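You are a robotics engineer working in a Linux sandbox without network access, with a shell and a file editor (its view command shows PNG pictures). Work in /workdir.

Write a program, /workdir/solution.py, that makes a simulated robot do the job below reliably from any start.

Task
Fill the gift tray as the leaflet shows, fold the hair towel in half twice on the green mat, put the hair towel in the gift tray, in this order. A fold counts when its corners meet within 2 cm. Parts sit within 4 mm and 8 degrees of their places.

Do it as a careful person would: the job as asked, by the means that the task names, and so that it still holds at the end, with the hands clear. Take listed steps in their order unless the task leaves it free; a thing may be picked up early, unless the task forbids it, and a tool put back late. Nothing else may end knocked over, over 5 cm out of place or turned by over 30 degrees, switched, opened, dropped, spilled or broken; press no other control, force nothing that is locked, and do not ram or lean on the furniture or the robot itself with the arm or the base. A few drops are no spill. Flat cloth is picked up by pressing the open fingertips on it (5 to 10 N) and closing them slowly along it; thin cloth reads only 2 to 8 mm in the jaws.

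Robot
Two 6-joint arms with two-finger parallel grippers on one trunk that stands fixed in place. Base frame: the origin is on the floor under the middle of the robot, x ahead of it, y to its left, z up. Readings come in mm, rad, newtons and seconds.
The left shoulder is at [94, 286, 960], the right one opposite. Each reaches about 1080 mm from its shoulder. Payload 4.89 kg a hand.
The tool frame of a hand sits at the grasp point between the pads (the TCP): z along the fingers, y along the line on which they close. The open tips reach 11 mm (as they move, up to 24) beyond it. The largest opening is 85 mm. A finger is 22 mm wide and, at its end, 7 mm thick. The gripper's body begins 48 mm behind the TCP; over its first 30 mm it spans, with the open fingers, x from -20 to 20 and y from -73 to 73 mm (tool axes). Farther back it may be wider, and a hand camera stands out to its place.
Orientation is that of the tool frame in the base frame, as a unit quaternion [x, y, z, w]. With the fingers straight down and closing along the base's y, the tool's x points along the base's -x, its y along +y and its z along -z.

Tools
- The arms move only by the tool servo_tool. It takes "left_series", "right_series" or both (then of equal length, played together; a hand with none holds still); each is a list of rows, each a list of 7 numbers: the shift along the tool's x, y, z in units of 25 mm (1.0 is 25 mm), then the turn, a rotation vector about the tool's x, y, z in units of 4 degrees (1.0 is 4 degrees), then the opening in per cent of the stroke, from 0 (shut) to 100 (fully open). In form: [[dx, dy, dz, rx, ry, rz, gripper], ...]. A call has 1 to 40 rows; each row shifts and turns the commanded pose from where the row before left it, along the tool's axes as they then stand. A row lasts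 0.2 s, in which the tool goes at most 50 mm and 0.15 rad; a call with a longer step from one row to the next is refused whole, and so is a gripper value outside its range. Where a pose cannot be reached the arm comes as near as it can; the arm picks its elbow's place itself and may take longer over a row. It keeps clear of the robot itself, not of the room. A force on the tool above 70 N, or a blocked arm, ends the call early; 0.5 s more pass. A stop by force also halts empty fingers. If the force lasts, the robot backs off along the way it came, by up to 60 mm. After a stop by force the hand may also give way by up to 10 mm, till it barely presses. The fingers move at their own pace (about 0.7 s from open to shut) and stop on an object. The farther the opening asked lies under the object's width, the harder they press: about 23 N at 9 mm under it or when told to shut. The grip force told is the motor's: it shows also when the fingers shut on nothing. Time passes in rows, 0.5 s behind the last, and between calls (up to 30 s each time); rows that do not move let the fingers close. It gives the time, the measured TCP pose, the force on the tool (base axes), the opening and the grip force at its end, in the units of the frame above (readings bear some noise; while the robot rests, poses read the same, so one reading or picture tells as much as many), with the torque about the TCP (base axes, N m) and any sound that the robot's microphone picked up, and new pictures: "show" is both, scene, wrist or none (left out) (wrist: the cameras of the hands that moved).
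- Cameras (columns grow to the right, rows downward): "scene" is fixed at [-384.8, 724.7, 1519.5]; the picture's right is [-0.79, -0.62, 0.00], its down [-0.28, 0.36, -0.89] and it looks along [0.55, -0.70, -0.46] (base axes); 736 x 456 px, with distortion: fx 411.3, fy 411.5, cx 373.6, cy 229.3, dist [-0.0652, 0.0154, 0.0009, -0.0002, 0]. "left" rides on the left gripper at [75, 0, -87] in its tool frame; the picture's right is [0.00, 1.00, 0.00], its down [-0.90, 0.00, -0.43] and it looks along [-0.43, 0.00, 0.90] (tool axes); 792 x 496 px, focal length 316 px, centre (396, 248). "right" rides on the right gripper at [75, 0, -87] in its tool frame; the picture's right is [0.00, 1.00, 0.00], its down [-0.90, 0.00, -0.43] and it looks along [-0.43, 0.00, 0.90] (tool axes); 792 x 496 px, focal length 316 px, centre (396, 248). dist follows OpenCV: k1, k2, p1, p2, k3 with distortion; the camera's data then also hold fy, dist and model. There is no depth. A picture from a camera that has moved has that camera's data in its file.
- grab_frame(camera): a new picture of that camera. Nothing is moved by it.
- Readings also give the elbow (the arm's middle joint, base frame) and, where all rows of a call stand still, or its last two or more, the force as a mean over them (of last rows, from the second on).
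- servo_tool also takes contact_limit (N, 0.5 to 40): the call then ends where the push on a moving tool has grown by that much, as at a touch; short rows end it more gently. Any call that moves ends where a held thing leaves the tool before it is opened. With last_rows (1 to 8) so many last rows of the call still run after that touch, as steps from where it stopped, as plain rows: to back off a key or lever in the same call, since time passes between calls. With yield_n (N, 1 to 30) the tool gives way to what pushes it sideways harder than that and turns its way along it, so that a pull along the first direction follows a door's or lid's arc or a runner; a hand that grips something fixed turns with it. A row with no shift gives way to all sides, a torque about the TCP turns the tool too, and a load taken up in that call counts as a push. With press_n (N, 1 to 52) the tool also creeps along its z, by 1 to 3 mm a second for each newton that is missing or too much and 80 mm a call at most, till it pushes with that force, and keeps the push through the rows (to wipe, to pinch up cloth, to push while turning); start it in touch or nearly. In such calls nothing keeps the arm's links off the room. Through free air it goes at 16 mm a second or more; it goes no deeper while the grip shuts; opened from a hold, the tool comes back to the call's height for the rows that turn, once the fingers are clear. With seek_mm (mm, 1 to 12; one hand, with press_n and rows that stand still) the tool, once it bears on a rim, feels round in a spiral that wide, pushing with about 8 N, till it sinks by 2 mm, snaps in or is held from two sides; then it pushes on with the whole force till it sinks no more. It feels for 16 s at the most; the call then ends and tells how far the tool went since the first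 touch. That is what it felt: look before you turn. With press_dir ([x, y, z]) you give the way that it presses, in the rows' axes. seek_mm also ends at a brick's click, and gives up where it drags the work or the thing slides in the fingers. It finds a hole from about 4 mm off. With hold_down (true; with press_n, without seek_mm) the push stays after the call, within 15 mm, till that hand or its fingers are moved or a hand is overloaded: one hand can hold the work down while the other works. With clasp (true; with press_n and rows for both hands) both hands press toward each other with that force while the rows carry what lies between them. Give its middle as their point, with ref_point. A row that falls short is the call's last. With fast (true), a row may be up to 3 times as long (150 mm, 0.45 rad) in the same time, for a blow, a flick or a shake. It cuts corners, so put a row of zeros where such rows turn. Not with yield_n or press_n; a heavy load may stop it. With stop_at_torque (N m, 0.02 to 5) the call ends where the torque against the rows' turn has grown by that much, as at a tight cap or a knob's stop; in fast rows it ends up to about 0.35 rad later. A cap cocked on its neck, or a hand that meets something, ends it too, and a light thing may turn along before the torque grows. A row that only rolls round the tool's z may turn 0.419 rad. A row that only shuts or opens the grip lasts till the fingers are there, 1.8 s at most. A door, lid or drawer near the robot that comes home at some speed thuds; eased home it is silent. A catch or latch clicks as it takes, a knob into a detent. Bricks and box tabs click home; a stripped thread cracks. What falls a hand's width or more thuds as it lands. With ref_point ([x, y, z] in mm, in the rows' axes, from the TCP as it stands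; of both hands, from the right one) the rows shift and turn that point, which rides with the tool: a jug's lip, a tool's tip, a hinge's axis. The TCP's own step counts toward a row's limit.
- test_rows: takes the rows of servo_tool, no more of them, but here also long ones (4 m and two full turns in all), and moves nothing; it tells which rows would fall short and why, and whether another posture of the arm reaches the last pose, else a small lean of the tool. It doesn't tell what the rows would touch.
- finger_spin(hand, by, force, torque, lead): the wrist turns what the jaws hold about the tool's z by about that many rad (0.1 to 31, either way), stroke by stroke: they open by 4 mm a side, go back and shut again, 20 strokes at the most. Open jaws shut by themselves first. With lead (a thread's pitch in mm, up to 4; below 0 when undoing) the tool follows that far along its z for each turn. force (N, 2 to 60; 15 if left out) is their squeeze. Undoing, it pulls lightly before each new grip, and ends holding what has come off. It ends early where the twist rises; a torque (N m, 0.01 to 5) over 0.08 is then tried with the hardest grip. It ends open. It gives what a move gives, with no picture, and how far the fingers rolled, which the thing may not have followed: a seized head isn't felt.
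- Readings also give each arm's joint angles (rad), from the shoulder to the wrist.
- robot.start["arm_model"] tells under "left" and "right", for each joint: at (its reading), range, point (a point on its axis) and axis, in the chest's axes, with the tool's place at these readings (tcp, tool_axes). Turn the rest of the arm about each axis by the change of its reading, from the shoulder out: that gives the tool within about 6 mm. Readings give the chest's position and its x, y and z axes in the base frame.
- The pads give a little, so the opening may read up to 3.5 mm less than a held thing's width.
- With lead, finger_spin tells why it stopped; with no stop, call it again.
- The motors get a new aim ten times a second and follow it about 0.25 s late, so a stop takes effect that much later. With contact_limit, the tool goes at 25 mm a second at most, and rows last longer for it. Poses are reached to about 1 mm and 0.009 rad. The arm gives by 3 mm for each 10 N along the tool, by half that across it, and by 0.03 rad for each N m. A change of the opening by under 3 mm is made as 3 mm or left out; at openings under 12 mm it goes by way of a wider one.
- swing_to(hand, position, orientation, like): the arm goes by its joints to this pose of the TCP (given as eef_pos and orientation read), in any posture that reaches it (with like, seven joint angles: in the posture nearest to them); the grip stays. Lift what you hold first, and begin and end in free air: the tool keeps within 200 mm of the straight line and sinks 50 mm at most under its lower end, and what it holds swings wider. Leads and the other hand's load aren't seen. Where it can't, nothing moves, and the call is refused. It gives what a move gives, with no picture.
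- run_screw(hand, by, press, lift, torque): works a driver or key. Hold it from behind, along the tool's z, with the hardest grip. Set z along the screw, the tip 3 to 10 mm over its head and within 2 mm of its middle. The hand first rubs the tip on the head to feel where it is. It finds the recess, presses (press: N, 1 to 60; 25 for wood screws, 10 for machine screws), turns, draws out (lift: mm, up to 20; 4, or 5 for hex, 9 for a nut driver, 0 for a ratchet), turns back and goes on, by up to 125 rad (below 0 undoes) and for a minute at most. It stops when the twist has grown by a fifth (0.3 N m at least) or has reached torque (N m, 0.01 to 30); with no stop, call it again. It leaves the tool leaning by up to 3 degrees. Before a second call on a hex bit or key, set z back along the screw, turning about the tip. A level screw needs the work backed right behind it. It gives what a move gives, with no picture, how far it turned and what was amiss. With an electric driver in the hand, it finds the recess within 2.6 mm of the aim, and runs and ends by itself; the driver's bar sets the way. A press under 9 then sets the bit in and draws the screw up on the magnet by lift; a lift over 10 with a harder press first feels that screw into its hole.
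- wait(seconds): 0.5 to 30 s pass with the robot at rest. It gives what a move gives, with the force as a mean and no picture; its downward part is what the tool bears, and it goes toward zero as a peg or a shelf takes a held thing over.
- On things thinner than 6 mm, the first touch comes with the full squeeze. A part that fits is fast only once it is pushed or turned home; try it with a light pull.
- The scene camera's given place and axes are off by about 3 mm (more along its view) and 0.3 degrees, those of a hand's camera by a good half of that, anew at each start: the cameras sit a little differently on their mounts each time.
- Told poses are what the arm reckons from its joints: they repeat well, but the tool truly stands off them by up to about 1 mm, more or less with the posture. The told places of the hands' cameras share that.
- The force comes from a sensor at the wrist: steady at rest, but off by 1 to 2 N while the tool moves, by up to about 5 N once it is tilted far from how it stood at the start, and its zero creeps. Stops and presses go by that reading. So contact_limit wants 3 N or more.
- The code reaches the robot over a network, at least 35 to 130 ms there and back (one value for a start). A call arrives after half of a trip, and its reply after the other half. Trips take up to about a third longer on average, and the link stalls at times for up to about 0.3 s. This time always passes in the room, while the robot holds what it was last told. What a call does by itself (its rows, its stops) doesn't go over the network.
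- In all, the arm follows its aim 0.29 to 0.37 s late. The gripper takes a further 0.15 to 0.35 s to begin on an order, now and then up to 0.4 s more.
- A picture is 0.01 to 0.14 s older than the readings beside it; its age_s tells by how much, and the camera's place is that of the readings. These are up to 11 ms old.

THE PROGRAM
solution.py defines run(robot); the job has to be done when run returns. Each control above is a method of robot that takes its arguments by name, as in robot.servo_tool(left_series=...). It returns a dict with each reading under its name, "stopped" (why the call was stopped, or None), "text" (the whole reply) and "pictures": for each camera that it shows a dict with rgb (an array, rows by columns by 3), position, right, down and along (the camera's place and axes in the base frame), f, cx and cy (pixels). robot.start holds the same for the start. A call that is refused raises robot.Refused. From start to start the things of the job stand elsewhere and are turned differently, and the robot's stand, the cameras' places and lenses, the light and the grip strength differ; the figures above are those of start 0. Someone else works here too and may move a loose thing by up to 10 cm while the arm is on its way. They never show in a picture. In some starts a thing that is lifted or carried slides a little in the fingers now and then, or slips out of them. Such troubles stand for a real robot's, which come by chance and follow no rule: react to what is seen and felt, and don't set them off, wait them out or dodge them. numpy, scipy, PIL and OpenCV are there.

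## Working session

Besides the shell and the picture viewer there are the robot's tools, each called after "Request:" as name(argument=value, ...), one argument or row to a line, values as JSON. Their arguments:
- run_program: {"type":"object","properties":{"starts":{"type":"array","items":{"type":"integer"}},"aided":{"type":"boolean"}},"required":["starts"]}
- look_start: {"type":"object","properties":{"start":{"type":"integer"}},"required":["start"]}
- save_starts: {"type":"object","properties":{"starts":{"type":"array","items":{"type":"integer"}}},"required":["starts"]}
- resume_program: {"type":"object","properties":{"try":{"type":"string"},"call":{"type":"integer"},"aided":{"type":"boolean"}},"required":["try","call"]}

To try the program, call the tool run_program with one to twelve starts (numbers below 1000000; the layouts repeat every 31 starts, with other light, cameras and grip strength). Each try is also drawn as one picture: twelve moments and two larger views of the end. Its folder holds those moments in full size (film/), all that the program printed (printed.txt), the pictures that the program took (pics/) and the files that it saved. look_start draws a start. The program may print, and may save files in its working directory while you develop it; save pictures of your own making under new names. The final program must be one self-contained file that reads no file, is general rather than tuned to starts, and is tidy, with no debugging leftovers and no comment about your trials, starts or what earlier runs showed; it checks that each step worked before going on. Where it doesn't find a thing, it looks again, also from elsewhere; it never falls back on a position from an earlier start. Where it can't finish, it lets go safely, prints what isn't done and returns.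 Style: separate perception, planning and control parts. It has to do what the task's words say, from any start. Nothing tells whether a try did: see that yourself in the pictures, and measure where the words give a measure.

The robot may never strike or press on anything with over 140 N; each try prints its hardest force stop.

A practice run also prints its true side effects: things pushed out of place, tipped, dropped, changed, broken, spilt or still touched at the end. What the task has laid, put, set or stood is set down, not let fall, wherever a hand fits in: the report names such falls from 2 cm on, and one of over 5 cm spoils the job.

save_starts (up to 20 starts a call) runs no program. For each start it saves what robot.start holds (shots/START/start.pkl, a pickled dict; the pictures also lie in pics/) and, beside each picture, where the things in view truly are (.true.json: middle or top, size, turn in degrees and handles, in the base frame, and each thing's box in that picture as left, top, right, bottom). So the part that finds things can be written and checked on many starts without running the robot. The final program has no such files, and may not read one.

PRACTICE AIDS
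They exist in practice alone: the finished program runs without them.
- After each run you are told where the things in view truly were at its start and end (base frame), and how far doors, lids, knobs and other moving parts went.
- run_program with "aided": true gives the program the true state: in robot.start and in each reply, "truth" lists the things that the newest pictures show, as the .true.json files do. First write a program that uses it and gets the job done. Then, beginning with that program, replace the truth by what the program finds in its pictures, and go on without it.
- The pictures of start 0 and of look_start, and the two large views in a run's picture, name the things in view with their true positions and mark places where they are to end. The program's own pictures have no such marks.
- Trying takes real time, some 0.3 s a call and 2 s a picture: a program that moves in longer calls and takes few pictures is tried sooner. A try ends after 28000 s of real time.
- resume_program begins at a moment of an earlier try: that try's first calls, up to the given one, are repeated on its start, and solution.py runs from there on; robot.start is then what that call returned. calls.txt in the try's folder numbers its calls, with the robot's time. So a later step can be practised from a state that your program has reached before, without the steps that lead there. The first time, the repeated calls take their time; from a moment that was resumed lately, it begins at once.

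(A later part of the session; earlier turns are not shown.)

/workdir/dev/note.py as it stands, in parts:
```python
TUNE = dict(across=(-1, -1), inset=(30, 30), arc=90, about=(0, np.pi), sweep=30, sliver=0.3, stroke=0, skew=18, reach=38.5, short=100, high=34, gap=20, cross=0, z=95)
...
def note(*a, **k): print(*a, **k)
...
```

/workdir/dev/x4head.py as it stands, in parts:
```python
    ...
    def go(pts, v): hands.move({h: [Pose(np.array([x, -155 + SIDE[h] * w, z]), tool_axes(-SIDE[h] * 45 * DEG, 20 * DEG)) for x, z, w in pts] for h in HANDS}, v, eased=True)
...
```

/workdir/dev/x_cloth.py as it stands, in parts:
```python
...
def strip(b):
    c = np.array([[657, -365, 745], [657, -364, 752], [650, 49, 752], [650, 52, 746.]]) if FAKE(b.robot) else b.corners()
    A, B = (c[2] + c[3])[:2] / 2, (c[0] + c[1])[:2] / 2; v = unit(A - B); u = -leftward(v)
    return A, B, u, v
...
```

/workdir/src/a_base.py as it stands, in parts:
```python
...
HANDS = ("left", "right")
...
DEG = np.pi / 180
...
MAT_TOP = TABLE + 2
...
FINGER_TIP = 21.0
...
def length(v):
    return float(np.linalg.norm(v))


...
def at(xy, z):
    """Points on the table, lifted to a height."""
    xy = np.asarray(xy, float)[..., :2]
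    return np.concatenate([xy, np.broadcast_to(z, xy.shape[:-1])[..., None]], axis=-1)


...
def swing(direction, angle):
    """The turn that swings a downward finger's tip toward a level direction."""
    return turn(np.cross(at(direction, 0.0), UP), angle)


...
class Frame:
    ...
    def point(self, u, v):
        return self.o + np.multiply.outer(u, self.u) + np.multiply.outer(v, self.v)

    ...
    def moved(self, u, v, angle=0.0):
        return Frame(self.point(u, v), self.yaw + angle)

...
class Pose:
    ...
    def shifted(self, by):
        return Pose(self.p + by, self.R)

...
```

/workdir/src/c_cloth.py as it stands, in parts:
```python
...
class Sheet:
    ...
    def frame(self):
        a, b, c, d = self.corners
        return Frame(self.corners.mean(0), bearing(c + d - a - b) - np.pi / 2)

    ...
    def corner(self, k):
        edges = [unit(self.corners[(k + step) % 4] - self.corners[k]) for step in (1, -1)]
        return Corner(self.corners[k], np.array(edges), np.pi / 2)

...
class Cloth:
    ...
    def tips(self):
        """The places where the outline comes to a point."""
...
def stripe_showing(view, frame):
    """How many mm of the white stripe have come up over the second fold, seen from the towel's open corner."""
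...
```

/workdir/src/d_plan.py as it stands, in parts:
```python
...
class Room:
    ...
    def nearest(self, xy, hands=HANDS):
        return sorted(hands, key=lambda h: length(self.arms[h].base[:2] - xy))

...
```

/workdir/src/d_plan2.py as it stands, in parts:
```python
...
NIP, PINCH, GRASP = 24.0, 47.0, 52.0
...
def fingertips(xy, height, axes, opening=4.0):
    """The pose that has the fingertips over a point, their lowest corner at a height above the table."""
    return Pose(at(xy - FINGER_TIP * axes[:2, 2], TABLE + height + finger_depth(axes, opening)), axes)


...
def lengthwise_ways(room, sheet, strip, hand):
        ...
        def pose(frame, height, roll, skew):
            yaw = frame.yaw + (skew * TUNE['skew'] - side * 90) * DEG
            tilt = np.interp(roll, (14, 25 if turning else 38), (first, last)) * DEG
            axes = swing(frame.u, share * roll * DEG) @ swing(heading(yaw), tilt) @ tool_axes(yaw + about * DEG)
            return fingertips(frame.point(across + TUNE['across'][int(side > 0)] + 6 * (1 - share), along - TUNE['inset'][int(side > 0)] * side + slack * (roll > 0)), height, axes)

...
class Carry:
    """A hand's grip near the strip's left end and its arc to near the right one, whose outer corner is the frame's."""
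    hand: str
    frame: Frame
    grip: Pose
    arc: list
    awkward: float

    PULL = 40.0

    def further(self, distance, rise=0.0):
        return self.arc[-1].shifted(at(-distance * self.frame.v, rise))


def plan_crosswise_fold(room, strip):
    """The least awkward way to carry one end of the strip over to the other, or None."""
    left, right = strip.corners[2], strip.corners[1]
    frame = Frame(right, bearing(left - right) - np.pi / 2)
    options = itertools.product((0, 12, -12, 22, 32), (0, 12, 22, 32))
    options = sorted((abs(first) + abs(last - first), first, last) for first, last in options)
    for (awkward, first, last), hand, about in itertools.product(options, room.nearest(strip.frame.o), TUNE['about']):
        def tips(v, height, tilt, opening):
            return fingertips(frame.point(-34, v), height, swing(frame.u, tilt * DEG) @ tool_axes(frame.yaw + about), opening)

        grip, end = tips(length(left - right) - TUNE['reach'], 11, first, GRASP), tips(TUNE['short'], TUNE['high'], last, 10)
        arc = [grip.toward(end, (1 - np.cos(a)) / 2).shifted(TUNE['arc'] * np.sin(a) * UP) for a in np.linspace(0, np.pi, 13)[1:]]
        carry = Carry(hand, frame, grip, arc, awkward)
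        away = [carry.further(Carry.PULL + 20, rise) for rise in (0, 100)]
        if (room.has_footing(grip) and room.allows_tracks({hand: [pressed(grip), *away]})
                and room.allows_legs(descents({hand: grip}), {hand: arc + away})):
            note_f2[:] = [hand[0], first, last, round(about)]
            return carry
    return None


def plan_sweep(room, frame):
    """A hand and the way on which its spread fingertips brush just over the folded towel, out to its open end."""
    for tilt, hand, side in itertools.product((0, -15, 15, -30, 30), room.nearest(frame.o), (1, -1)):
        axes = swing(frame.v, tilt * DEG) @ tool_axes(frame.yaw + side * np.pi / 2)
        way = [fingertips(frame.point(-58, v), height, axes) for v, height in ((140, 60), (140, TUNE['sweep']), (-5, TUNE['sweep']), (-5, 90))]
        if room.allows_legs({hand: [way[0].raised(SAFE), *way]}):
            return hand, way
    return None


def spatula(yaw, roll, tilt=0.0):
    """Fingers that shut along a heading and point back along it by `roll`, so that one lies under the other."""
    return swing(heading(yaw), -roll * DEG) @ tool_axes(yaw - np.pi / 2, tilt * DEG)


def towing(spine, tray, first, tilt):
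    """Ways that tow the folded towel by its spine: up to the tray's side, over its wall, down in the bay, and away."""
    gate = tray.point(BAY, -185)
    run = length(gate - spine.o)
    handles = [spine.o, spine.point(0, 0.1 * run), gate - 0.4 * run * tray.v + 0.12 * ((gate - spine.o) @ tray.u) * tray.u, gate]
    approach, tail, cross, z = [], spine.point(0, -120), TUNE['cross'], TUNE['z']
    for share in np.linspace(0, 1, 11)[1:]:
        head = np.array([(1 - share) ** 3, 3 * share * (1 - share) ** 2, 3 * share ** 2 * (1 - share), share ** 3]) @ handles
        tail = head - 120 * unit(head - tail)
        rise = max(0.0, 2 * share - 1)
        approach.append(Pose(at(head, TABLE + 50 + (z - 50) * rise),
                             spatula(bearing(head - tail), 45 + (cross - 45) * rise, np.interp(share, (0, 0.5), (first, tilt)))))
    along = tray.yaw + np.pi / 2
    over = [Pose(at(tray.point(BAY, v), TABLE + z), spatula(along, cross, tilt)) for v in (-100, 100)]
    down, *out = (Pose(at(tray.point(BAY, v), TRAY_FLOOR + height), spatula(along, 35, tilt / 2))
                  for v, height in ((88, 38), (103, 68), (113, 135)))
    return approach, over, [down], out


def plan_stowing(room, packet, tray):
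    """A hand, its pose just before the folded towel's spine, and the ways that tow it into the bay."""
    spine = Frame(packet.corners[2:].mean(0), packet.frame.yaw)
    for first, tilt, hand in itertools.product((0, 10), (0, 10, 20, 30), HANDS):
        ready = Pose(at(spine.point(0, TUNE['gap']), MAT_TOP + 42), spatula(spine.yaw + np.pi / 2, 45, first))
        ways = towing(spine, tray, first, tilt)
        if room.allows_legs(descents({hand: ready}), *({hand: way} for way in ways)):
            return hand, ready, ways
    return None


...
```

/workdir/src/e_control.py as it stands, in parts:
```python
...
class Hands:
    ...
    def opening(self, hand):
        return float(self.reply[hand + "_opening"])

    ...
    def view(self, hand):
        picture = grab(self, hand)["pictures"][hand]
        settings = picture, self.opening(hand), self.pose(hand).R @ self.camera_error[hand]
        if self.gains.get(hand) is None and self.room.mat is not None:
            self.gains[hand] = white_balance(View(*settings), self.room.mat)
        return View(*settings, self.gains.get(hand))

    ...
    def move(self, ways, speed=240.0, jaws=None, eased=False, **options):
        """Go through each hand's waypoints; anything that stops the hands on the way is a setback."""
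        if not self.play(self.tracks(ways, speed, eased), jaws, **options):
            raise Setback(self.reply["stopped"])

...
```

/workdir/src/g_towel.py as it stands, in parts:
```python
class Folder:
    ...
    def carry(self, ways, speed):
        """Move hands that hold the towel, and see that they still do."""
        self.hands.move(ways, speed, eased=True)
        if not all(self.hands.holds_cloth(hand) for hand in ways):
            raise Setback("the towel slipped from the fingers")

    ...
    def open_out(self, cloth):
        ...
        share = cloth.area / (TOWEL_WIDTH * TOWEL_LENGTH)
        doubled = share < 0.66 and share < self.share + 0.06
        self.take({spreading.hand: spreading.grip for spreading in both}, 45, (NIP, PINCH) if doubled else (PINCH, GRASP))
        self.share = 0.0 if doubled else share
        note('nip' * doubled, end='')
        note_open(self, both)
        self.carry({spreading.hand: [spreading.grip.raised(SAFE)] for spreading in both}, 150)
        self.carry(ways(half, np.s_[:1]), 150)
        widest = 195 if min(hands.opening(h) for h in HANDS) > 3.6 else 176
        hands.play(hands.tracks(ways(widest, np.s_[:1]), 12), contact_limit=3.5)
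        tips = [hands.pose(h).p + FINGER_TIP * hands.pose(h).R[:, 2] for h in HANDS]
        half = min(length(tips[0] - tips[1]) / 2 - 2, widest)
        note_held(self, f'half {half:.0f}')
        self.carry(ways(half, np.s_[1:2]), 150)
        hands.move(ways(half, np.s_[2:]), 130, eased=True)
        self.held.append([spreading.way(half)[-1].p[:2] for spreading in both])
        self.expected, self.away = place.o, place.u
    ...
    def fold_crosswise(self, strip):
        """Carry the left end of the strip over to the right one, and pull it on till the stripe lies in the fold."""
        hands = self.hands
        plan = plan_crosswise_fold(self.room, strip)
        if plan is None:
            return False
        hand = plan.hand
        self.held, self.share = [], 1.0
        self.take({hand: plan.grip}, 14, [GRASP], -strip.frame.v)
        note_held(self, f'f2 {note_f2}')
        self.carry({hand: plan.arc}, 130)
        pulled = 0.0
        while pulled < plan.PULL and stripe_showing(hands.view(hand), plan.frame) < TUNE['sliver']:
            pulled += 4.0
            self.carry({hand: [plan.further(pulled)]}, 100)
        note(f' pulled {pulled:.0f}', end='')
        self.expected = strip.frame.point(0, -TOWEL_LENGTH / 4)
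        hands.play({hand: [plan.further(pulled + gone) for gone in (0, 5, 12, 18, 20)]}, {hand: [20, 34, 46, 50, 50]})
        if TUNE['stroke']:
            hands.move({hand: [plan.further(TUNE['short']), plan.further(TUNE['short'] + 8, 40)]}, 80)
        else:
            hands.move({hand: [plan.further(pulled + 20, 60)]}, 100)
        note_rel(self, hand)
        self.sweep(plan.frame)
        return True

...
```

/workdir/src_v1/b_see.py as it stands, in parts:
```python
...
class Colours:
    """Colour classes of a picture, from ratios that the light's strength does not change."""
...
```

```bash
cd /workdir && cat src/b_see.py src/c_cloth.py
```

```text
# ============================================================== perception

class Colours:
    """Colour classes of a picture, from ratios that the light's strength does not change."""

    def __init__(self, rgb):
        r, g, b = np.moveaxis(rgb + 4.0, -1, 0)
        self.rgb, self.red, self.yellow, self.level = rgb, np.log(r / g), np.log(g / b), g

    def mat(self):
        return (self.red < -0.07) & (np.abs(self.yellow - 0.1) < 0.22) & (self.level > 25)

    def terry(self):
        return (self.yellow > 0.63) & (self.red > 0.08) & (self.red < 0.55)

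    def wood(self):
        return (self.red > 0.1) & (self.red < 0.7) & (self.yellow > 0.12) & (self.yellow < 0.63)

    def pale(self):
        return (self.red > -0.13) & (self.red + self.yellow < 0.42) & (self.yellow > -0.1) & (self.level > 90)

    def hued(self, hue):
        h, s, v = np.moveaxis(cv2.cvtColor(self.rgb / np.float32(255), cv2.COLOR_RGB2HSV), -1, 0)
        return (np.abs(wrap(h - hue, 360)) < 30) & (s > 0.25) & (v > 0.1)


@dataclass
class Plan:
    """A top view of one level: rows run along the frame's u, columns along its v."""
    rgb: np.ndarray
    seen: np.ndarray
    frame: Frame
    step: float

    def place(self, row, column):
        rows, columns = self.seen.shape
        return self.frame.point((row - (rows - 1) / 2) * self.step, (column - (columns - 1) / 2) * self.step)

    def places(self):
        return self.place(*np.indices(self.seen.shape))


class View:
    """A hand camera's picture; `error` is how far the camera's given place is off, `gains` undo its colour cast."""

    def __init__(self, picture, opening, error=0.0, gains=None):
        self.rgb = (picture["rgb"] * (1.0 if gains is None else gains)).astype(np.float32)
        self.eye = np.array(picture["position"]) - error
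        self.axes = np.array([picture[k] for k in ("right", "down", "along")])
        self.focal, self.centre = picture["f"], np.array([picture["cx"], picture["cy"]]) - 0.5
        side = np.array([[0.11, 0.075], [0.16, 0.28], [0.38, 0.31], [1.1, 0.8], [1.1, 2.0]])
        side += np.array([[0.37, 0.05], [0.48, 0.06], [0.66, 0.1], [0.5, 0.0], [0.5, 0.0]]) * opening / STROKE
        gripper = self.centre + self.focal * np.vstack([side, side[::-1] * [-1, 1]])
        self.clear = cv2.fillPoly(np.ones(self.rgb.shape[:2], np.float32), [gripper.astype(np.int32)], 0)

    def project(self, points):
        ray = (points - self.eye) @ self.axes.T
        return self.centre + self.focal * ray[..., :2] / np.maximum(ray[..., 2:], 1e-3)

    def sample(self, image, points):
        """The image's values at a grid of points in the room."""
        return cv2.remap(image, self.project(points).astype(np.float32), None, cv2.INTER_LINEAR)

    def plan(self, frame, size, z, step):
        plan = Plan(None, np.zeros((int(size[0] / step), int(size[1] / step)), bool), frame, step)
        points = at(plan.places(), z)
        blur = max(0.6, 0.4 * step * self.focal / (self.eye[2] - z))
        plan.rgb = self.sample(cv2.GaussianBlur(self.rgb, (0, 0), blur), points)
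        plan.seen = self.sample(self.clear, points) > 0.99
        return plan


def disc(radius, step, inner=-1.0):
    """An averaging kernel in the shape of a disc or ring."""
    reach = int(20 / step)
    r = np.hypot(*np.mgrid[-reach:reach + 1, -reach:reach + 1]) * step
    kernel = np.clip((radius - r) / step + 0.5, 0, 1) * np.clip((r - inner) / step + 0.5, 0, 1)
    return (kernel / kernel.sum()).astype(np.float32)


def best_rectangle(plan, votes, size, yaws, border, allowed=True):
    """The rectangle that has the most votes inside and the fewest around it, and its share of them."""
    reach = int((np.hypot(*size) / 2 + 1.5 * border) / plan.step)
    offsets = np.moveaxis(np.mgrid[-reach:reach + 1, -reach:reach + 1], 0, -1) * plan.step
    best = (-np.inf, None)
    for yaw in yaws:
        outside = (np.abs(Frame(np.zeros(2), yaw).local(offsets)) - np.array(size) / 2).max(-1)
        kernel = (np.clip(-outside / plan.step * 2, -1, 1) * (outside < border)).astype(np.float32)
        score = np.where(allowed, cv2.filter2D(votes.astype(np.float32), -1, kernel,
                                               borderType=cv2.BORDER_CONSTANT), -np.inf)
        peak = np.unravel_index(score.argmax(), score.shape)
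        if score[peak] > best[0]:
            best = (score[peak], Frame(plan.place(*peak), plan.frame.yaw + yaw))
    return best[1], best[0] * plan.step ** 2 / np.prod(size)


def find_mat_and_tray(views):
    """Rough frames of the mat and the tray, both facing the back of the table, or None."""
    room = Frame(np.array([720.0, 50.0]), 0.0), (1150, 1600)
    plans = [view.plan(*room, MAT_TOP, 5.0) for view in views]
    tones = [Colours(plan.rgb) for plan in plans]
    votes = sum(p.seen * (c.mat() * 1.0 - c.wood()) for p, c in zip(plans, tones))
    mat, share = best_rectangle(plans[0], np.sign(votes), MAT_SIZE, np.arange(0, 180, 1.5) * DEG, 30)
    if share < 0.45:
        return None
    votes, marks = 0, 0
    for view, plan, tone in zip(views, plans, tones):
        green = plan.seen & tone.mat() & mat.holds(plan.places(), MAT_SIZE)
        if green.sum() > 200:
            higher = view.plan(*room, TRAY_RIM - 8, 5.0)
            colours = Colours(higher.rgb)
            dark = colours.level < 1.1 * np.median(tone.level[green])
            votes += higher.seen * (colours.wood() * (dark * 2.0 - 1) - colours.mat())
            marks += higher.seen & (colours.hued(PARTS[1].hue) | colours.hued(PARTS[2].hue))
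    places = plans[0].places()
    beside = np.linalg.norm(places - mat.o, axis=-1) < 600
    tray, share = best_rectangle(plans[0], np.sign(votes), TRAY_SIZE, np.arange(0, 90, 1.5) * DEG, 20, beside)
    marks = (marks > 0) & (np.linalg.norm(places - tray.o, axis=-1) < 300)
    if share < 0.45 or marks.sum() < 10:
        return None
    mat = mat.facing(tray.o - np.median(places[marks], axis=0))
    return mat, tray.facing(mat.u, np.pi / 2)


def white_balance(view, mat):
    """The gains that give the mat its own colour in a view, or None where too little of it is seen."""
    plan = view.plan(mat, np.array(MAT_SIZE) - 20, MAT_TOP, 4.0)
    green = plan.seen & Colours(plan.rgb).mat()
    return MAT_COLOUR / np.median(plan.rgb[green], axis=0) if green.sum() > 300 else None


def rim_model():
    """Points on the tops of the tray's inner walls, with the directions across these walls."""
    ring = heading(np.arange(0, 360, 10) * DEG).T
    points = [at([WELL_ROW, part.seat] + WELL_RADIUS * ring, WELL_RIM) for part in PARTS[:3]]
    across = [ring] * 3
    for axis, side in itertools.product(np.eye(2), (-1, 1)):
        along = np.outer(np.linspace(-0.42, 0.42, 12), axis[::-1] * POCKET_SIZE)
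        points.append(at([WELL_ROW, PARTS[3].seat] + side * axis * POCKET_SIZE / 2 + along, POCKET_RIM))
        across.append(np.tile(axis, (12, 1)))
    points.append(at([[DIVIDER, v] for v in np.linspace(-120, 120, 48)], TRAY_RIM))
    across.append(np.tile([1.0, 0.0], (48, 1)))
    return np.vstack(points), at(np.vstack(across), 0.0)


def match(view, image, guess, probes, reach, angle):
    """Shift and turn a pattern to where the image is brightest on its first probes against the others."""
    level = np.log(cv2.GaussianBlur(image, (0, 0), 0.7) + 4)

    def contrast(moves):
        frames = [guess.moved(*move) for move in moves]
        on, *off = (np.array([at(f.point(p[:, 0], p[:, 1]), p[:, 2]) for f in frames]) for p in probes)
        step = view.sample(level, on) - np.mean([view.sample(level, p) for p in off], axis=0)
        seen = view.sample(view.clear, on) > 0.99
        return (0.4 * np.tanh(step / 0.4) * seen).sum(1) / np.maximum(seen.sum(1), 0.4 * seen.shape[1])

    move, spans = np.zeros(3), np.array([reach, reach, angle])
    for counts in ((int(1.5 * reach) | 1,) * 2 + (9,), (7, 7, 7), (7, 7, 7)):
        axes = [np.unique(np.linspace(-span, span, count)) for span, count in zip(spans, counts)]
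        moves = move + np.array(list(itertools.product(*axes)))
        scores = contrast(moves)
        move, spans = moves[scores.argmax()], spans * 2 / (np.array(counts) - 1)
    return guess.moved(*move), float(scores.max())


def fit_tray(view, guess, reach=6.0):
    """The tray's frame from the light tops of its inner walls, or None where they are not near the guess."""
    points, across = rim_model()
    tray, score = match(view, view.rgb[..., 0], guess, (points, points - 2.8 * across, points + 2.8 * across),
                        reach, 0.4 * reach * DEG)
    return tray if score > 0.12 else None


def find_bottle(view, hue, around, size, foot):
    """Where a bottle of this hue stands: a white cap over a coloured shoulder."""
    step = 1.0
    caps = view.plan(around, size, foot + BOTTLE_HEIGHT, step)
    white = np.log(caps.rgb.min(-1) + 4)
    standing_out = cv2.filter2D(white, -1, disc(CAP_RADIUS - 1, step) - disc(CAP_RADIUS + 4, step, CAP_RADIUS + 1))
    capped = cv2.filter2D(Colours(caps.rgb).pale() * np.float32(caps.seen), -1, disc(CAP_RADIUS - 2, step))
    colour = Colours(view.plan(around, size, foot + SHOULDER_HEIGHT, step).rgb).hued(hue)
    ringed = cv2.filter2D(np.float32(colour), -1, disc(BOTTLE_RADIUS - 0.5, step, CAP_RADIUS + 1.5))
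    score = np.clip(standing_out, 0, None) * ringed * (capped > 0.8)
    peak = np.unravel_index(score.argmax(), score.shape)
    if score[peak] < 0.08:
        return None
    ring = heading(np.arange(0, 360, 10) * DEG).T
    probes = [at((CAP_RADIUS + side) * ring, foot + BOTTLE_HEIGHT) for side in (-1.5, 1.5)]
    return match(view, view.rgb.min(-1), Frame(caps.place(*peak), 0.0), probes, 2.5, 0.0)[0]


def find_soap(view, around, size, foot):
    """The frame of the standing soap's pale top, u across it."""
    top = foot + SOAP_SIZE[2]
    plan = view.plan(around, size, top, 1.5)
    colours = Colours(plan.rgb)
    cream = colours.pale() & (colours.level > 0.65 * np.percentile(colours.level[plan.seen], 99.5))
    soap, share = best_rectangle(plan, plan.seen * (cream * 2.0 - 1), SOAP_SIZE[:2], np.arange(0, 180, 6) * DEG, 6)
    if share < 1.0:
        return None
    probes = [[], []]
    for axis, side, share in itertools.product(np.eye(2), (-1, 1), np.linspace(-0.4, 0.4, 10)):
        edge = (side * axis / 2 + share * axis[::-1]) * SOAP_SIZE[:2]
        probes[0].append(edge - 1.5 * side * axis)
        probes[1].append(edge + 1.5 * side * axis)
    return match(view, view.rgb[..., 2], soap, [at(p, top) for p in probes], 3.5, 6 * DEG)[0]


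def find_part(view, part, around, size, foot=TABLE):
    if part.hue is None:
        return find_soap(view, around, size, foot)
    return find_bottle(view, part.hue, around, size, foot)


def view_shift(first, second, around, size):
    """How far the table appears shifted in one view against another from the same place, or None."""
    step, reach = 0.5, 24

    def detail(view):
        level = np.log(view.plan(around, (size, size), MAT_TOP, step).rgb.mean(-1) + 4)
        return level - cv2.GaussianBlur(level, (0, 0), 4 / step)

    likeness = cv2.matchTemplate(detail(first), detail(second)[reach:-reach, reach:-reach], cv2.TM_CCOEFF_NORMED)
    rows, columns = np.array(np.unravel_index(likeness.argmax(), likeness.shape)) - reach
    note('shift', rows * step, columns * step, round(float(likeness.max()), 2))
    return around.point(rows * step, columns * step) - around.o if likeness.max() > 0.4 else None


@dataclass
class Corner:
    """A pointed place of an outline, with the directions of its two edges."""
    tip: np.ndarray
    edges: np.ndarray
    angle: float

    @property
    def outward(self):
        return -unit(self.edges.sum(0))


@dataclass
class Sheet:
    """Cloth that lies as a rectangle; its corners are near right, far right, far left and near left."""
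    corners: np.ndarray

    @property
    def frame(self):
        a, b, c, d = self.corners
        return Frame(self.corners.mean(0), bearing(c + d - a - b) - np.pi / 2)

    @property
    def sides(self):
        """The widths at the right and left end, then the lengths of the near and far edge."""
        return np.linalg.norm(self.corners[[0, 3, 0, 1]] - self.corners[[1, 2, 3, 2]], axis=1)

    def corner(self, k):
        edges = [unit(self.corners[(k + step) % 4] - self.corners[k]) for step in (1, -1)]
        return Corner(self.corners[k], np.array(edges), np.pi / 2)

    def measures(self, size, slack):
        return bool((np.abs(self.sides - np.repeat(size, 2)) < np.repeat(slack, 2)).all())


class Cloth:
    """The towel's outline at a height, as all the given views agree on it."""

    STEP = 1.5

    def __init__(self, views, mat, z, allowed):
        plans = [view.plan(mat.moved(0, 100), (800, 1100), z, self.STEP) for view in views]
        places = plans[0].places()
        on_mat, allowed = mat.holds(places, np.array(MAT_SIZE) - 24), allowed(places)
        back = mat.local(places)[..., 0]
        on_table = (back > TABLE_EDGE + 3) & (back < LEAFLET_FOOT)
        seen = np.any([plan.seen for plan in plans], axis=0)
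        mask = seen & np.all([self.towel_mask(plan, on_mat, on_table, allowed) | ~plan.seen for plan in plans], axis=0)
        self.white = places[mask & np.any([self.white_mask(plan) for plan in plans], axis=0)]
        contours, _ = cv2.findContours(np.uint8(mask), cv2.RETR_EXTERNAL, cv2.CHAIN_APPROX_NONE)
        contour = max(contours, key=cv2.contourArea, default=np.zeros((1, 1, 2), np.int32))
        columns, rows = contour[:, 0].T
        self.area = cv2.contourArea(contour) * self.STEP ** 2
        self.found = self.area > 0.1 * TOWEL_WIDTH * TOWEL_LENGTH
        self.outline = plans[0].place(rows, columns)
        self.hidden = ndimage.binary_dilation(~seen, iterations=3)[rows, columns]
        self.centre = (self.outline.min(0) + self.outline.max(0)) / 2

    @staticmethod
    def white_mask(plan):
        colours = Colours(plan.rgb)
        bright = np.percentile(np.append(plan.rgb[plan.seen & colours.terry(), 0], 255), 60)
        return plan.seen & colours.pale() & (plan.rgb[..., 2] > 0.58 * bright)

    @classmethod
    def towel_mask(cls, plan, on_mat, on_table, allowed):
        """Yellow terry together with the white hem and stripe that are woven into it."""
        colours = Colours(plan.rgb)
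        terry = colours.terry() | (on_mat & colours.wood() & (colours.yellow > 0.35))
        terry = ndimage.binary_opening(terry & plan.seen & allowed, iterations=2)
        near = ndimage.distance_transform_edt(~terry) * cls.STEP < 14
        white = cls.white_mask(plan)
        broad = ndimage.binary_dilation(ndimage.binary_opening(white & ~on_mat, np.ones((15, 15))), iterations=3)
        white &= near & allowed & on_table & ~broad
        return ndimage.binary_opening(ndimage.binary_closing(terry | white, np.ones((5, 5))), np.ones((3, 3)))

    def tips(self):
        """The places where the outline comes to a point."""
        way = np.r_[0, np.cumsum(np.linalg.norm(np.diff(self.outline, axis=0), axis=1))]
        stations = np.arange(0, way[-1], 1.0)
        points = np.stack([np.interp(stations, way, values) for values in (*self.outline.T, self.hidden)], 1)
        line, hidden = ndimage.gaussian_filter1d(points[:, :2], 2, axis=0, mode="wrap"), points[:, 2]
        ahead, behind = (np.roll(line, shift, axis=0) - line for shift in (-36, 36))
        sense = np.sign(cv2.contourArea(np.float32(line), True))
        angles = sense * (np.arctan2(*behind.T[::-1]) - np.arctan2(*ahead.T[::-1])) % (2 * np.pi)
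        pointed = (angles == ndimage.minimum_filter1d(angles, 51, mode="wrap")) & (angles < 140 * DEG)
        return [Corner(line[k], np.array([unit(ahead[k]), unit(behind[k])]), angles[k])
                for k in np.flatnonzero(pointed & (hidden == 0))]

    def stripe_between(self, a, b):
        """How much of the white stripe shows where it would meet a long edge from a to b, from 0 to 1."""
        shares = [0.0]
        for shift, slant, side in itertools.product(range(-30, 31, 6), (-10, 0, 10), (-90, 90)):
            line = Frame((a + b) / 2 + shift * unit(b - a), bearing(b - a) + (side + slant) * DEG)
            along, across = line.local(self.white).T
            shares.append(len(np.unique(along[(np.abs(across) < 2.5) & (along > 10) & (along < 100)] // 5)) / 18)
        return max(shares)

    def sheet(self, away):
        """The rectangle that the cloth fills, its far edge toward a direction; None if it fills none."""
        centre, size, angle = cv2.minAreaRect(np.float32(self.outline))
        frame = Frame(np.array(centre, float), (angle + 90 * (size[0] > size[1])) * DEG).facing(away)
        half, corners = np.sort(size) / 2, []
        for signs in np.array([[-1, -1], [1, -1], [1, 1], [-1, 1]]):
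            inset = half - frame.local(self.outline[~self.hidden]) * signs
            lines = []
            for across, along in (inset.T, inset.T[::-1]):
                edge = (across < np.minimum(along, 35)) & (along > 18) & (along < 115)
                if edge.sum() < 25:
                    return None
                lines.append(np.polyfit(along[edge], across[edge], 1))
            (slope_u, inset_u), (slope_v, inset_v) = lines
            meeting = np.linalg.solve([[1, -slope_u], [-slope_v, 1]], [inset_u, inset_v])
            corners.append(frame.point(*(signs * (half - meeting))))
        corners = np.array(corners)
        rounded = max(np.linalg.norm(self.outline - corner, axis=1).min() for corner in corners)
        astray = max(abs(cv2.pointPolygonTest(np.float32(corners), point, True))
                     for point in self.outline[~self.hidden][::4].tolist())
        self.dbg = round(rounded), round(astray)
        return Sheet(corners) if rounded < 25 and astray < 24 else None


def stripe_showing(view, frame):
    """How many mm of the white stripe have come up over the second fold, seen from the towel's open corner."""
    plan = view.plan(frame.moved(-45, 205), (50, 90), MAT_TOP + 18, 0.4)
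    terry = plan.seen & Colours(plan.rgb).terry()
    beside = ndimage.distance_transform_edt(~terry) * plan.step < 10
    note(f' w{np.median((Cloth.white_mask(plan) & beside).sum(1)) * plan.step:.1f}', end='')
    return float(np.median((Cloth.white_mask(plan) & beside).sum(1)) * plan.step)
```

```bash
cd /workdir && cat > /tmp/ed1.py <<'EOF'
import re
def sub(path, old, new, count=1):
    s = open(path).read()
    assert old in s, (path, old[:60])
    open(path, 'w').write(s.replace(old, new, count))
P='src/d_plan2.py'
sub(P, "yaw = frame.yaw + (skew * TUNE['skew'] - side * 90) * DEG", "yaw = frame.yaw + (skew * 18 - side * 90) * DEG")
sub(P, "return fingertips(frame.point(across + TUNE['across'][int(side > 0)] + 6 * (1 - share), along - TUNE['inset'][int(side > 0)] * side + slack * (roll > 0)), height, axes)",
       "return fingertips(frame.point(across + 5.5 - 6 * share, along - 28 * side + slack * (roll > 0)), height, axes)")
sub(P, '''    PULL = 40.0

    def further(self, distance, rise=0.0):
        return self.arc[-1].shifted(at(-distance * self.frame.v, rise))
''', '''    PULL, SHORT = 32.0, 100.0

    def further(self, distance, rise=0.0):
        """The pose on from the arc's end; where the reach ends, the fingers lean ever more the way they go."""
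        end = self.arc[-1]
        axes = swing(-self.frame.v, self.roll * DEG * min(distance / self.SHORT, 1)) @ end.R
        return fingertips(end.p[:2] + FINGER_TIP * end.R[:2, 2] - distance * self.frame.v, 34 + rise, axes, 10)
''')
sub(P, '''    arc: list
    awkward: float
''', '''    arc: list
    roll: float
    awkward: float
''')
sub(P, '''    options = itertools.product((0, 12, -12, 22, 32), (0, 12, 22, 32))
    options = sorted((abs(first) + abs(last - first), first, last) for first, last in options)
    for (awkward, first, last), hand, about in itertools.product(options, room.nearest(strip.frame.o), TUNE['about']):''',
'''    options = itertools.product((0, 12, -12, 22, 32), (0, 12, 22, 32), (0, 12, 24, 34))
    options = sorted((abs(first) + abs(last - first) + roll / 3, first, last, roll) for first, last, roll in options)
    for (awkward, first, last, roll), hand, about in itertools.product(options, room.nearest(strip.frame.o), (0, np.pi)):''')
sub(P, "tips(length(left - right) - TUNE['reach'], 11, first, GRASP), tips(TUNE['short'], TUNE['high'], last, 10)", "tips(length(left - right) - 38.5, 11, first, GRASP), tips(Carry.SHORT, 34, last, 10)")
sub(P, "TUNE['arc'] * np.sin(a)", "90 * np.sin(a)")
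sub(P, '''        carry = Carry(hand, frame, grip, arc, awkward)
        away = [carry.further(Carry.PULL + 20, rise) for rise in (0, 100)]''', '''        carry = Carry(hand, frame, grip, arc, roll, awkward)
        away = [carry.further(Carry.SHORT), carry.further(Carry.SHORT + 8, 40), carry.further(Carry.SHORT + 8, 100)]''')
sub(P, "note_f2[:] = [hand[0], first, last, round(about)]", "note_f2[:] = [hand[0], first, last, roll, round(about)]")
sub(P, "((140, 60), (140, TUNE['sweep']), (-5, TUNE['sweep']), (-5, 90))", "((140, 60), (140, 30), (85, 30), (40, 38), (-5, 38), (-5, 90))")
sub(P, "approach, tail, cross, z = [], spine.point(0, -120), TUNE['cross'], TUNE['z']", "approach, tail = [], spine.point(0, -120)")
sub(P, "TABLE + 50 + (z - 50) * rise", "TABLE + 50 + 45 * rise")
sub(P, "45 + (cross - 45) * rise", "45 * (1 - rise)")
sub(P, "TABLE + z), spatula(along, cross, tilt))", "TABLE + 95), spatula(along, 0, tilt))")
sub(P, "spine.point(0, TUNE['gap'])", "spine.point(0, 20)")
P='src/c_cloth.py'
s=open(P).read(); i=s.index('def stripe_showing')
open(P,'w').write(s[:i]+'''def stripe_showing(view, frame):
    """How many mm of the white stripe have come up over the second fold; the frame is the towel's open corner."""
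    plan = view.plan(frame.moved(-40, 205), (44, 90), MAT_TOP + 18, 0.4)
    colours = Colours(plan.rgb)
    terry = plan.seen & colours.terry()
    red = np.median(np.append(plan.rgb[terry, 0], 255))
    beside = (ndimage.distance_transform_edt(~terry) * plan.step < 10) & (colours.red > -0.1) & plan.seen
    width = float(np.median((np.clip((plan.rgb[..., 2] / red - 0.7) / 0.15, 0, 1) * beside).sum(1)) * plan.step)
    note(f' w{width:.1f}', end='')
    return width


''')
P='src/g_towel.py'
sub(P, "< TUNE['sliver']", "< 0.5")
sub(P, '''        if TUNE['stroke']:
            hands.move({hand: [plan.further(TUNE['short']), plan.further(TUNE['short'] + 8, 40)]}, 80)
        else:
            hands.move({hand: [plan.further(pulled + 20, 60)]}, 100)
''', '''        hands.move({hand: [plan.further(plan.SHORT), plan.further(plan.SHORT + 8, 40)]}, 80)
''')
sub(P, "widest = 195 if min(hands.opening(h) for h in HANDS) > 3.6 else 176", "widest = 176 if doubled and min(hands.opening(h) for h in HANDS) <= 4.2 else 195")
EOF
python3 /tmp/ed1.py && cat dev/t_sliver.py | head -30; cat dev/dry.py; ls runs 2>/dev/null | tail -3; cat dev/last.sh
```

```text
import sys,glob,re; sys.path.insert(0,'dev')
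exec(open('solution.py').read()); note=lambda *a,**k:None
from load import load; from mont import mont
M=Frame(np.array([775.,-155]),0.); ims=[]; L=[]
def items():
    for run,ks in (('041',(0,1,3,4,7,8,9,11)),('042',(0,1,2,3,4,6,7,9,10))):
        for k in ks:
            r=f'runs/{run}_start{31*k}'; t=open(r+'/printed.txt').read()
            m=re.search(r'(?:held|rel) (\[\[.*?\]\]) z .* at (\[.*?\])',t); d=re.search(r'(?:done|swept) (\[\[.*?\]\])',t)
            c0=np.array(eval(m[2]),float); q=np.array(eval(d[1]),float); h=np.array(eval(m[1]),float)
            p=[p for p in map(load,sorted(glob.glob(r+'/pics/*right.json'))) if p['position'][2]<TABLE+170][-1]; g=white_balance(View(load(r+'/pics/000_right.json'),85),M)
            yield f'{run}.{k} {q[1,1]+12:.0f}',View(p,9,0,g),Frame(c0+[max(h[0,0],0)+2,min(h[0,1],0)-2],0.)
for name,v,F in items():
    P=v.plan(F.moved(-60,205),(130,70),MAT_TOP+18,0.5); ims.append(np.clip(P.rgb*P.seen[...,None],0,255).astype(np.uint8)[::-1,::-1,::-1].copy()); L.append(name)
    print(name,round(stripe_showing(v,F),2))
mont(ims,'view/a.png',9,1.15,L)
print()
for name,v,F in items():
    P=v.plan(F.moved(-40,205),(44,90),MAT_TOP+18,0.4); C=Colours(P.rgb); T=P.seen&C.terry(); d=ndimage.distance_transform_edt(~T)*P.step
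    red=np.median(P.rgb[...,0][T]); out=[]
    for lo in (0.5,0.6,0.7):
        x=np.clip((P.rgb[...,2]/red-lo)/(0.85-lo),0,1)*(d<10)*(C.red>-0.1); out.append(np.median(x.sum(1))*P.step)
    pk=np.median((P.rgb[...,2]*(d<10)*(C.red>-0.1)).max(1))/red
    lum=np.median((P.rgb[...,1]*(d<10)*(C.red>-0.1)).max(1))/np.median(P.rgb[...,1][T])
    print(name,np.round(out,2),round(pk,2),round(lum,2),round(red), round(np.median(P.rgb[...,2][P.seen&C.mat()])/red,2))
"""towel steps on a fake robot, ideal shapes, all layouts"""
import sys,time,os; sys.path.insert(0,'dev')
from fake import Fake; from truth import things
exec(open('solution.py').read())
Fake.grab_frame=lambda s,camera: {**s.st,'pictures':s.start['pictures']}
Hands.view=lambda s,h:None; stripe_showing=lambda *a:0; view_shift=lambda *a:None; Bench.look_at_tray=lambda s,*a:None
HOLD=set()
Hands.pinch=lambda s,h,l:(s.set_jaws({h:0}),True)[1]
Hands.feel=lambda s,h,g,l,speed=25: s.move({h:[g.shifted(5*UP)]})
log=[]; note_held=lambda f,t:log.append(t); note=lambda *a,**k:log.append(''.join(map(str,a)).replace(' ',''))
tl=lambda R:round(np.degrees(np.arccos(min(1,-R[2,2]))))
note_open=lambda f,b:log.append(f'o{b[0].sense:+.0f}'+'/'.join(f'{tl(x.grip.R)},{tl(x.axes)}' for x in b))
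_look=Hands.look
def look(s,*a,**k):
    _look(s,*a,**k); h=(k.get('hands') or a[3])[0]; log.append(f"L{h[0]}{np.degrees(np.arccos(min(1,-s.aim[h].R[2,2]))):.0f}")
Hands.look=look
WHY=[]
_al=Room.allows
def why(s,poses,spare):
    for h,p in poses.items():
        if s.body(h,p,spare) is None:
            tag=f"{h[0]}{p.p.round().astype(int).tolist()}"; m,s.mat=s.mat,None; b=s.body(h,p,spare); s.mat=m
            if b is not None:
                e=s.RADII[:,None]-s.clearance(b); return f'{tag} obstacle seg{e.max(1).argmax()} by {e.max():.0f}'
            r=s.arms[h].solve(p)
            return tag+(' reach' if r is None or r[0][2]<.17+.04*spare else ' cam' if (p.p+p.R@[75,0,-95])[2]<TABLE+54 else f' joint/knuckle{r[0].round(1)}')
    B=[s.body(h,p,spare) for h,p in poses.items()]; g=np.linalg.norm(B[0][:,None,:,None]-B[1][None,:,None,:],axis=-1).min((2,3))-s.RADII[:,None]-s.RADII
    return f'gap{"".join(h[0] for h in poses)}{[int(x) for x in np.unravel_index(g.argmin(),g.shape)]}{g.min():.0f} '+str([p.p.round().astype(int).tolist()+[tl(p.R),round(bearing(-p.R[:,0])/DEG)] for p in poses.values()])
def al(s,p,spare=0.):
    ok=_al(s,p,spare)
    if not ok and V: WHY.append(why(s,p,spare))
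    return ok
Room.allows=al
class C:
    area=40000
    def __init__(s,c,m=None): s.c=c; s.m=m; s.centre=(c.min(0)+c.max(0))/2
    stripe_between=lambda s,a,b:0
    def tips(s): m=s.c.mean(0) if s.m is None else s.m; return [Corner(p,np.array([heading(bearing(m-p)+a) for a in(-.7,.7)]),1.5) for p in s.c]
class S2:
    area=100000
    def __init__(s,W,ks): s.t=[Sheet(W.corners((272,415))).corner(k) for k in ks]; s.centre=W.o
    stripe_between=lambda s,a,b:0
    def tips(s): return s.t
done=set(); V=os.environ.get('V')
def main(i):
    T=things(i); m=T.get('green mat') or dict(top=[855,175],yaw=0); M=Frame(np.array(m['top'][:2],float),m['yaw']*DEG+np.pi/2)
    r=Fake(i); hands=Hands(r,Room(r.start)); b=Bench(hands); hands.room.mat=M; hands.room.tray=M.moved(55,390); hands.room.filled=True; t=time.time(); WHY.clear()
    f=Folder(hands,b); W=f.place; log.clear()
    full=(*M.o,M.yaw) not in done; done.add((*M.o,M.yaw))
    def see(xy): hands.look(xy,450,[bearing(f.away)],[f.watcher],slants=(10,17,24,32,40),lead=10)
    heap=np.array(T['hair towel']['own_corners'])[1:,:2]; St={}
    _slide=f.slide
    def slide(a,b): _slide(a,b); St['to']=b; St['by']=b.o-a.o
    f.slide=slide
    def again(fn,arg,nxt):
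        St.clear(); fn(arg)
        if St: see(f.expected); arg=nxt(St.copy()); St.clear(); fn(arg); assert not St,'slid twice'
        return arg
    def folds():
        assert f.fold_lengthwise(Sheet(W.corners((272,415)))),'no f1'; F=Frame(f.expected,bearing(f.away)); see(F.o)
        WHY.clear(); assert f.fold_crosswise(Sheet(F.corners((140,420)))),'no f2'; see(f.expected)
        WHY.clear(); assert f.stow(Sheet(F.moved(0,-102).corners((140,215)))),'no stow'
    def back(h):
        pl=plan_opening(hands.room,W,corner_pairs(S2(W,(0,3)),W,[],[]))[0]; hands.travel([{x.hand:x.way(170)[0] for x in pl}],{h:0,other_hand(h):30})
        f.lay_back(); assert all(length(hands.aim[x].p-hands.room.rest(x).p)<5 for x in HANDS),'not at rest'
    steps=[lambda:see(M.o),lambda:again(f.open_out,C(heap),lambda s:C(heap+s['by']))]
    if full: steps=[f.calibrate]+steps+[lambda:see(W.o),lambda:f.open_out(C(np.array([W.point(130,205),W.point(130,-205),W.point(-110,90),W.point(-110,-90)]))),lambda:see(W.o),
        lambda:f.open_out(S2(W,(0,3))),lambda:f.open_out(S2(W,(1,2))),folds,lambda:back('left'),lambda:back('right')]
    bad=False
    for k,s in enumerate(steps):
        WHY.clear()
        try: s()
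        except (Setback,AssertionError,TypeError) as e: log.append(f'\n   <<{k} {str(e)[:14]}: {[w for w in WHY if '[480' not in w][:1]} .. {WHY[-1:]}>>'); bad=True
    if full or bad: print(i,M.o,round(M.yaw/DEG),M.local(W.o).round(),' '.join(x for x in log if x and x[:4] not in('open','half','f1') and x[0]!='L').replace("'",'').replace(', ',','),f'{time.time()-t:.0f}s',flush=True)
if __name__=='__main__':
    for i in map(int,sys.argv[1:]) if sys.argv[1:] else range(31): main(i)
042_start341
042_start62
042_start93
ls -d /workdir/runs/* | sort -t/ -k4 -n | tail -${1:-1}
```

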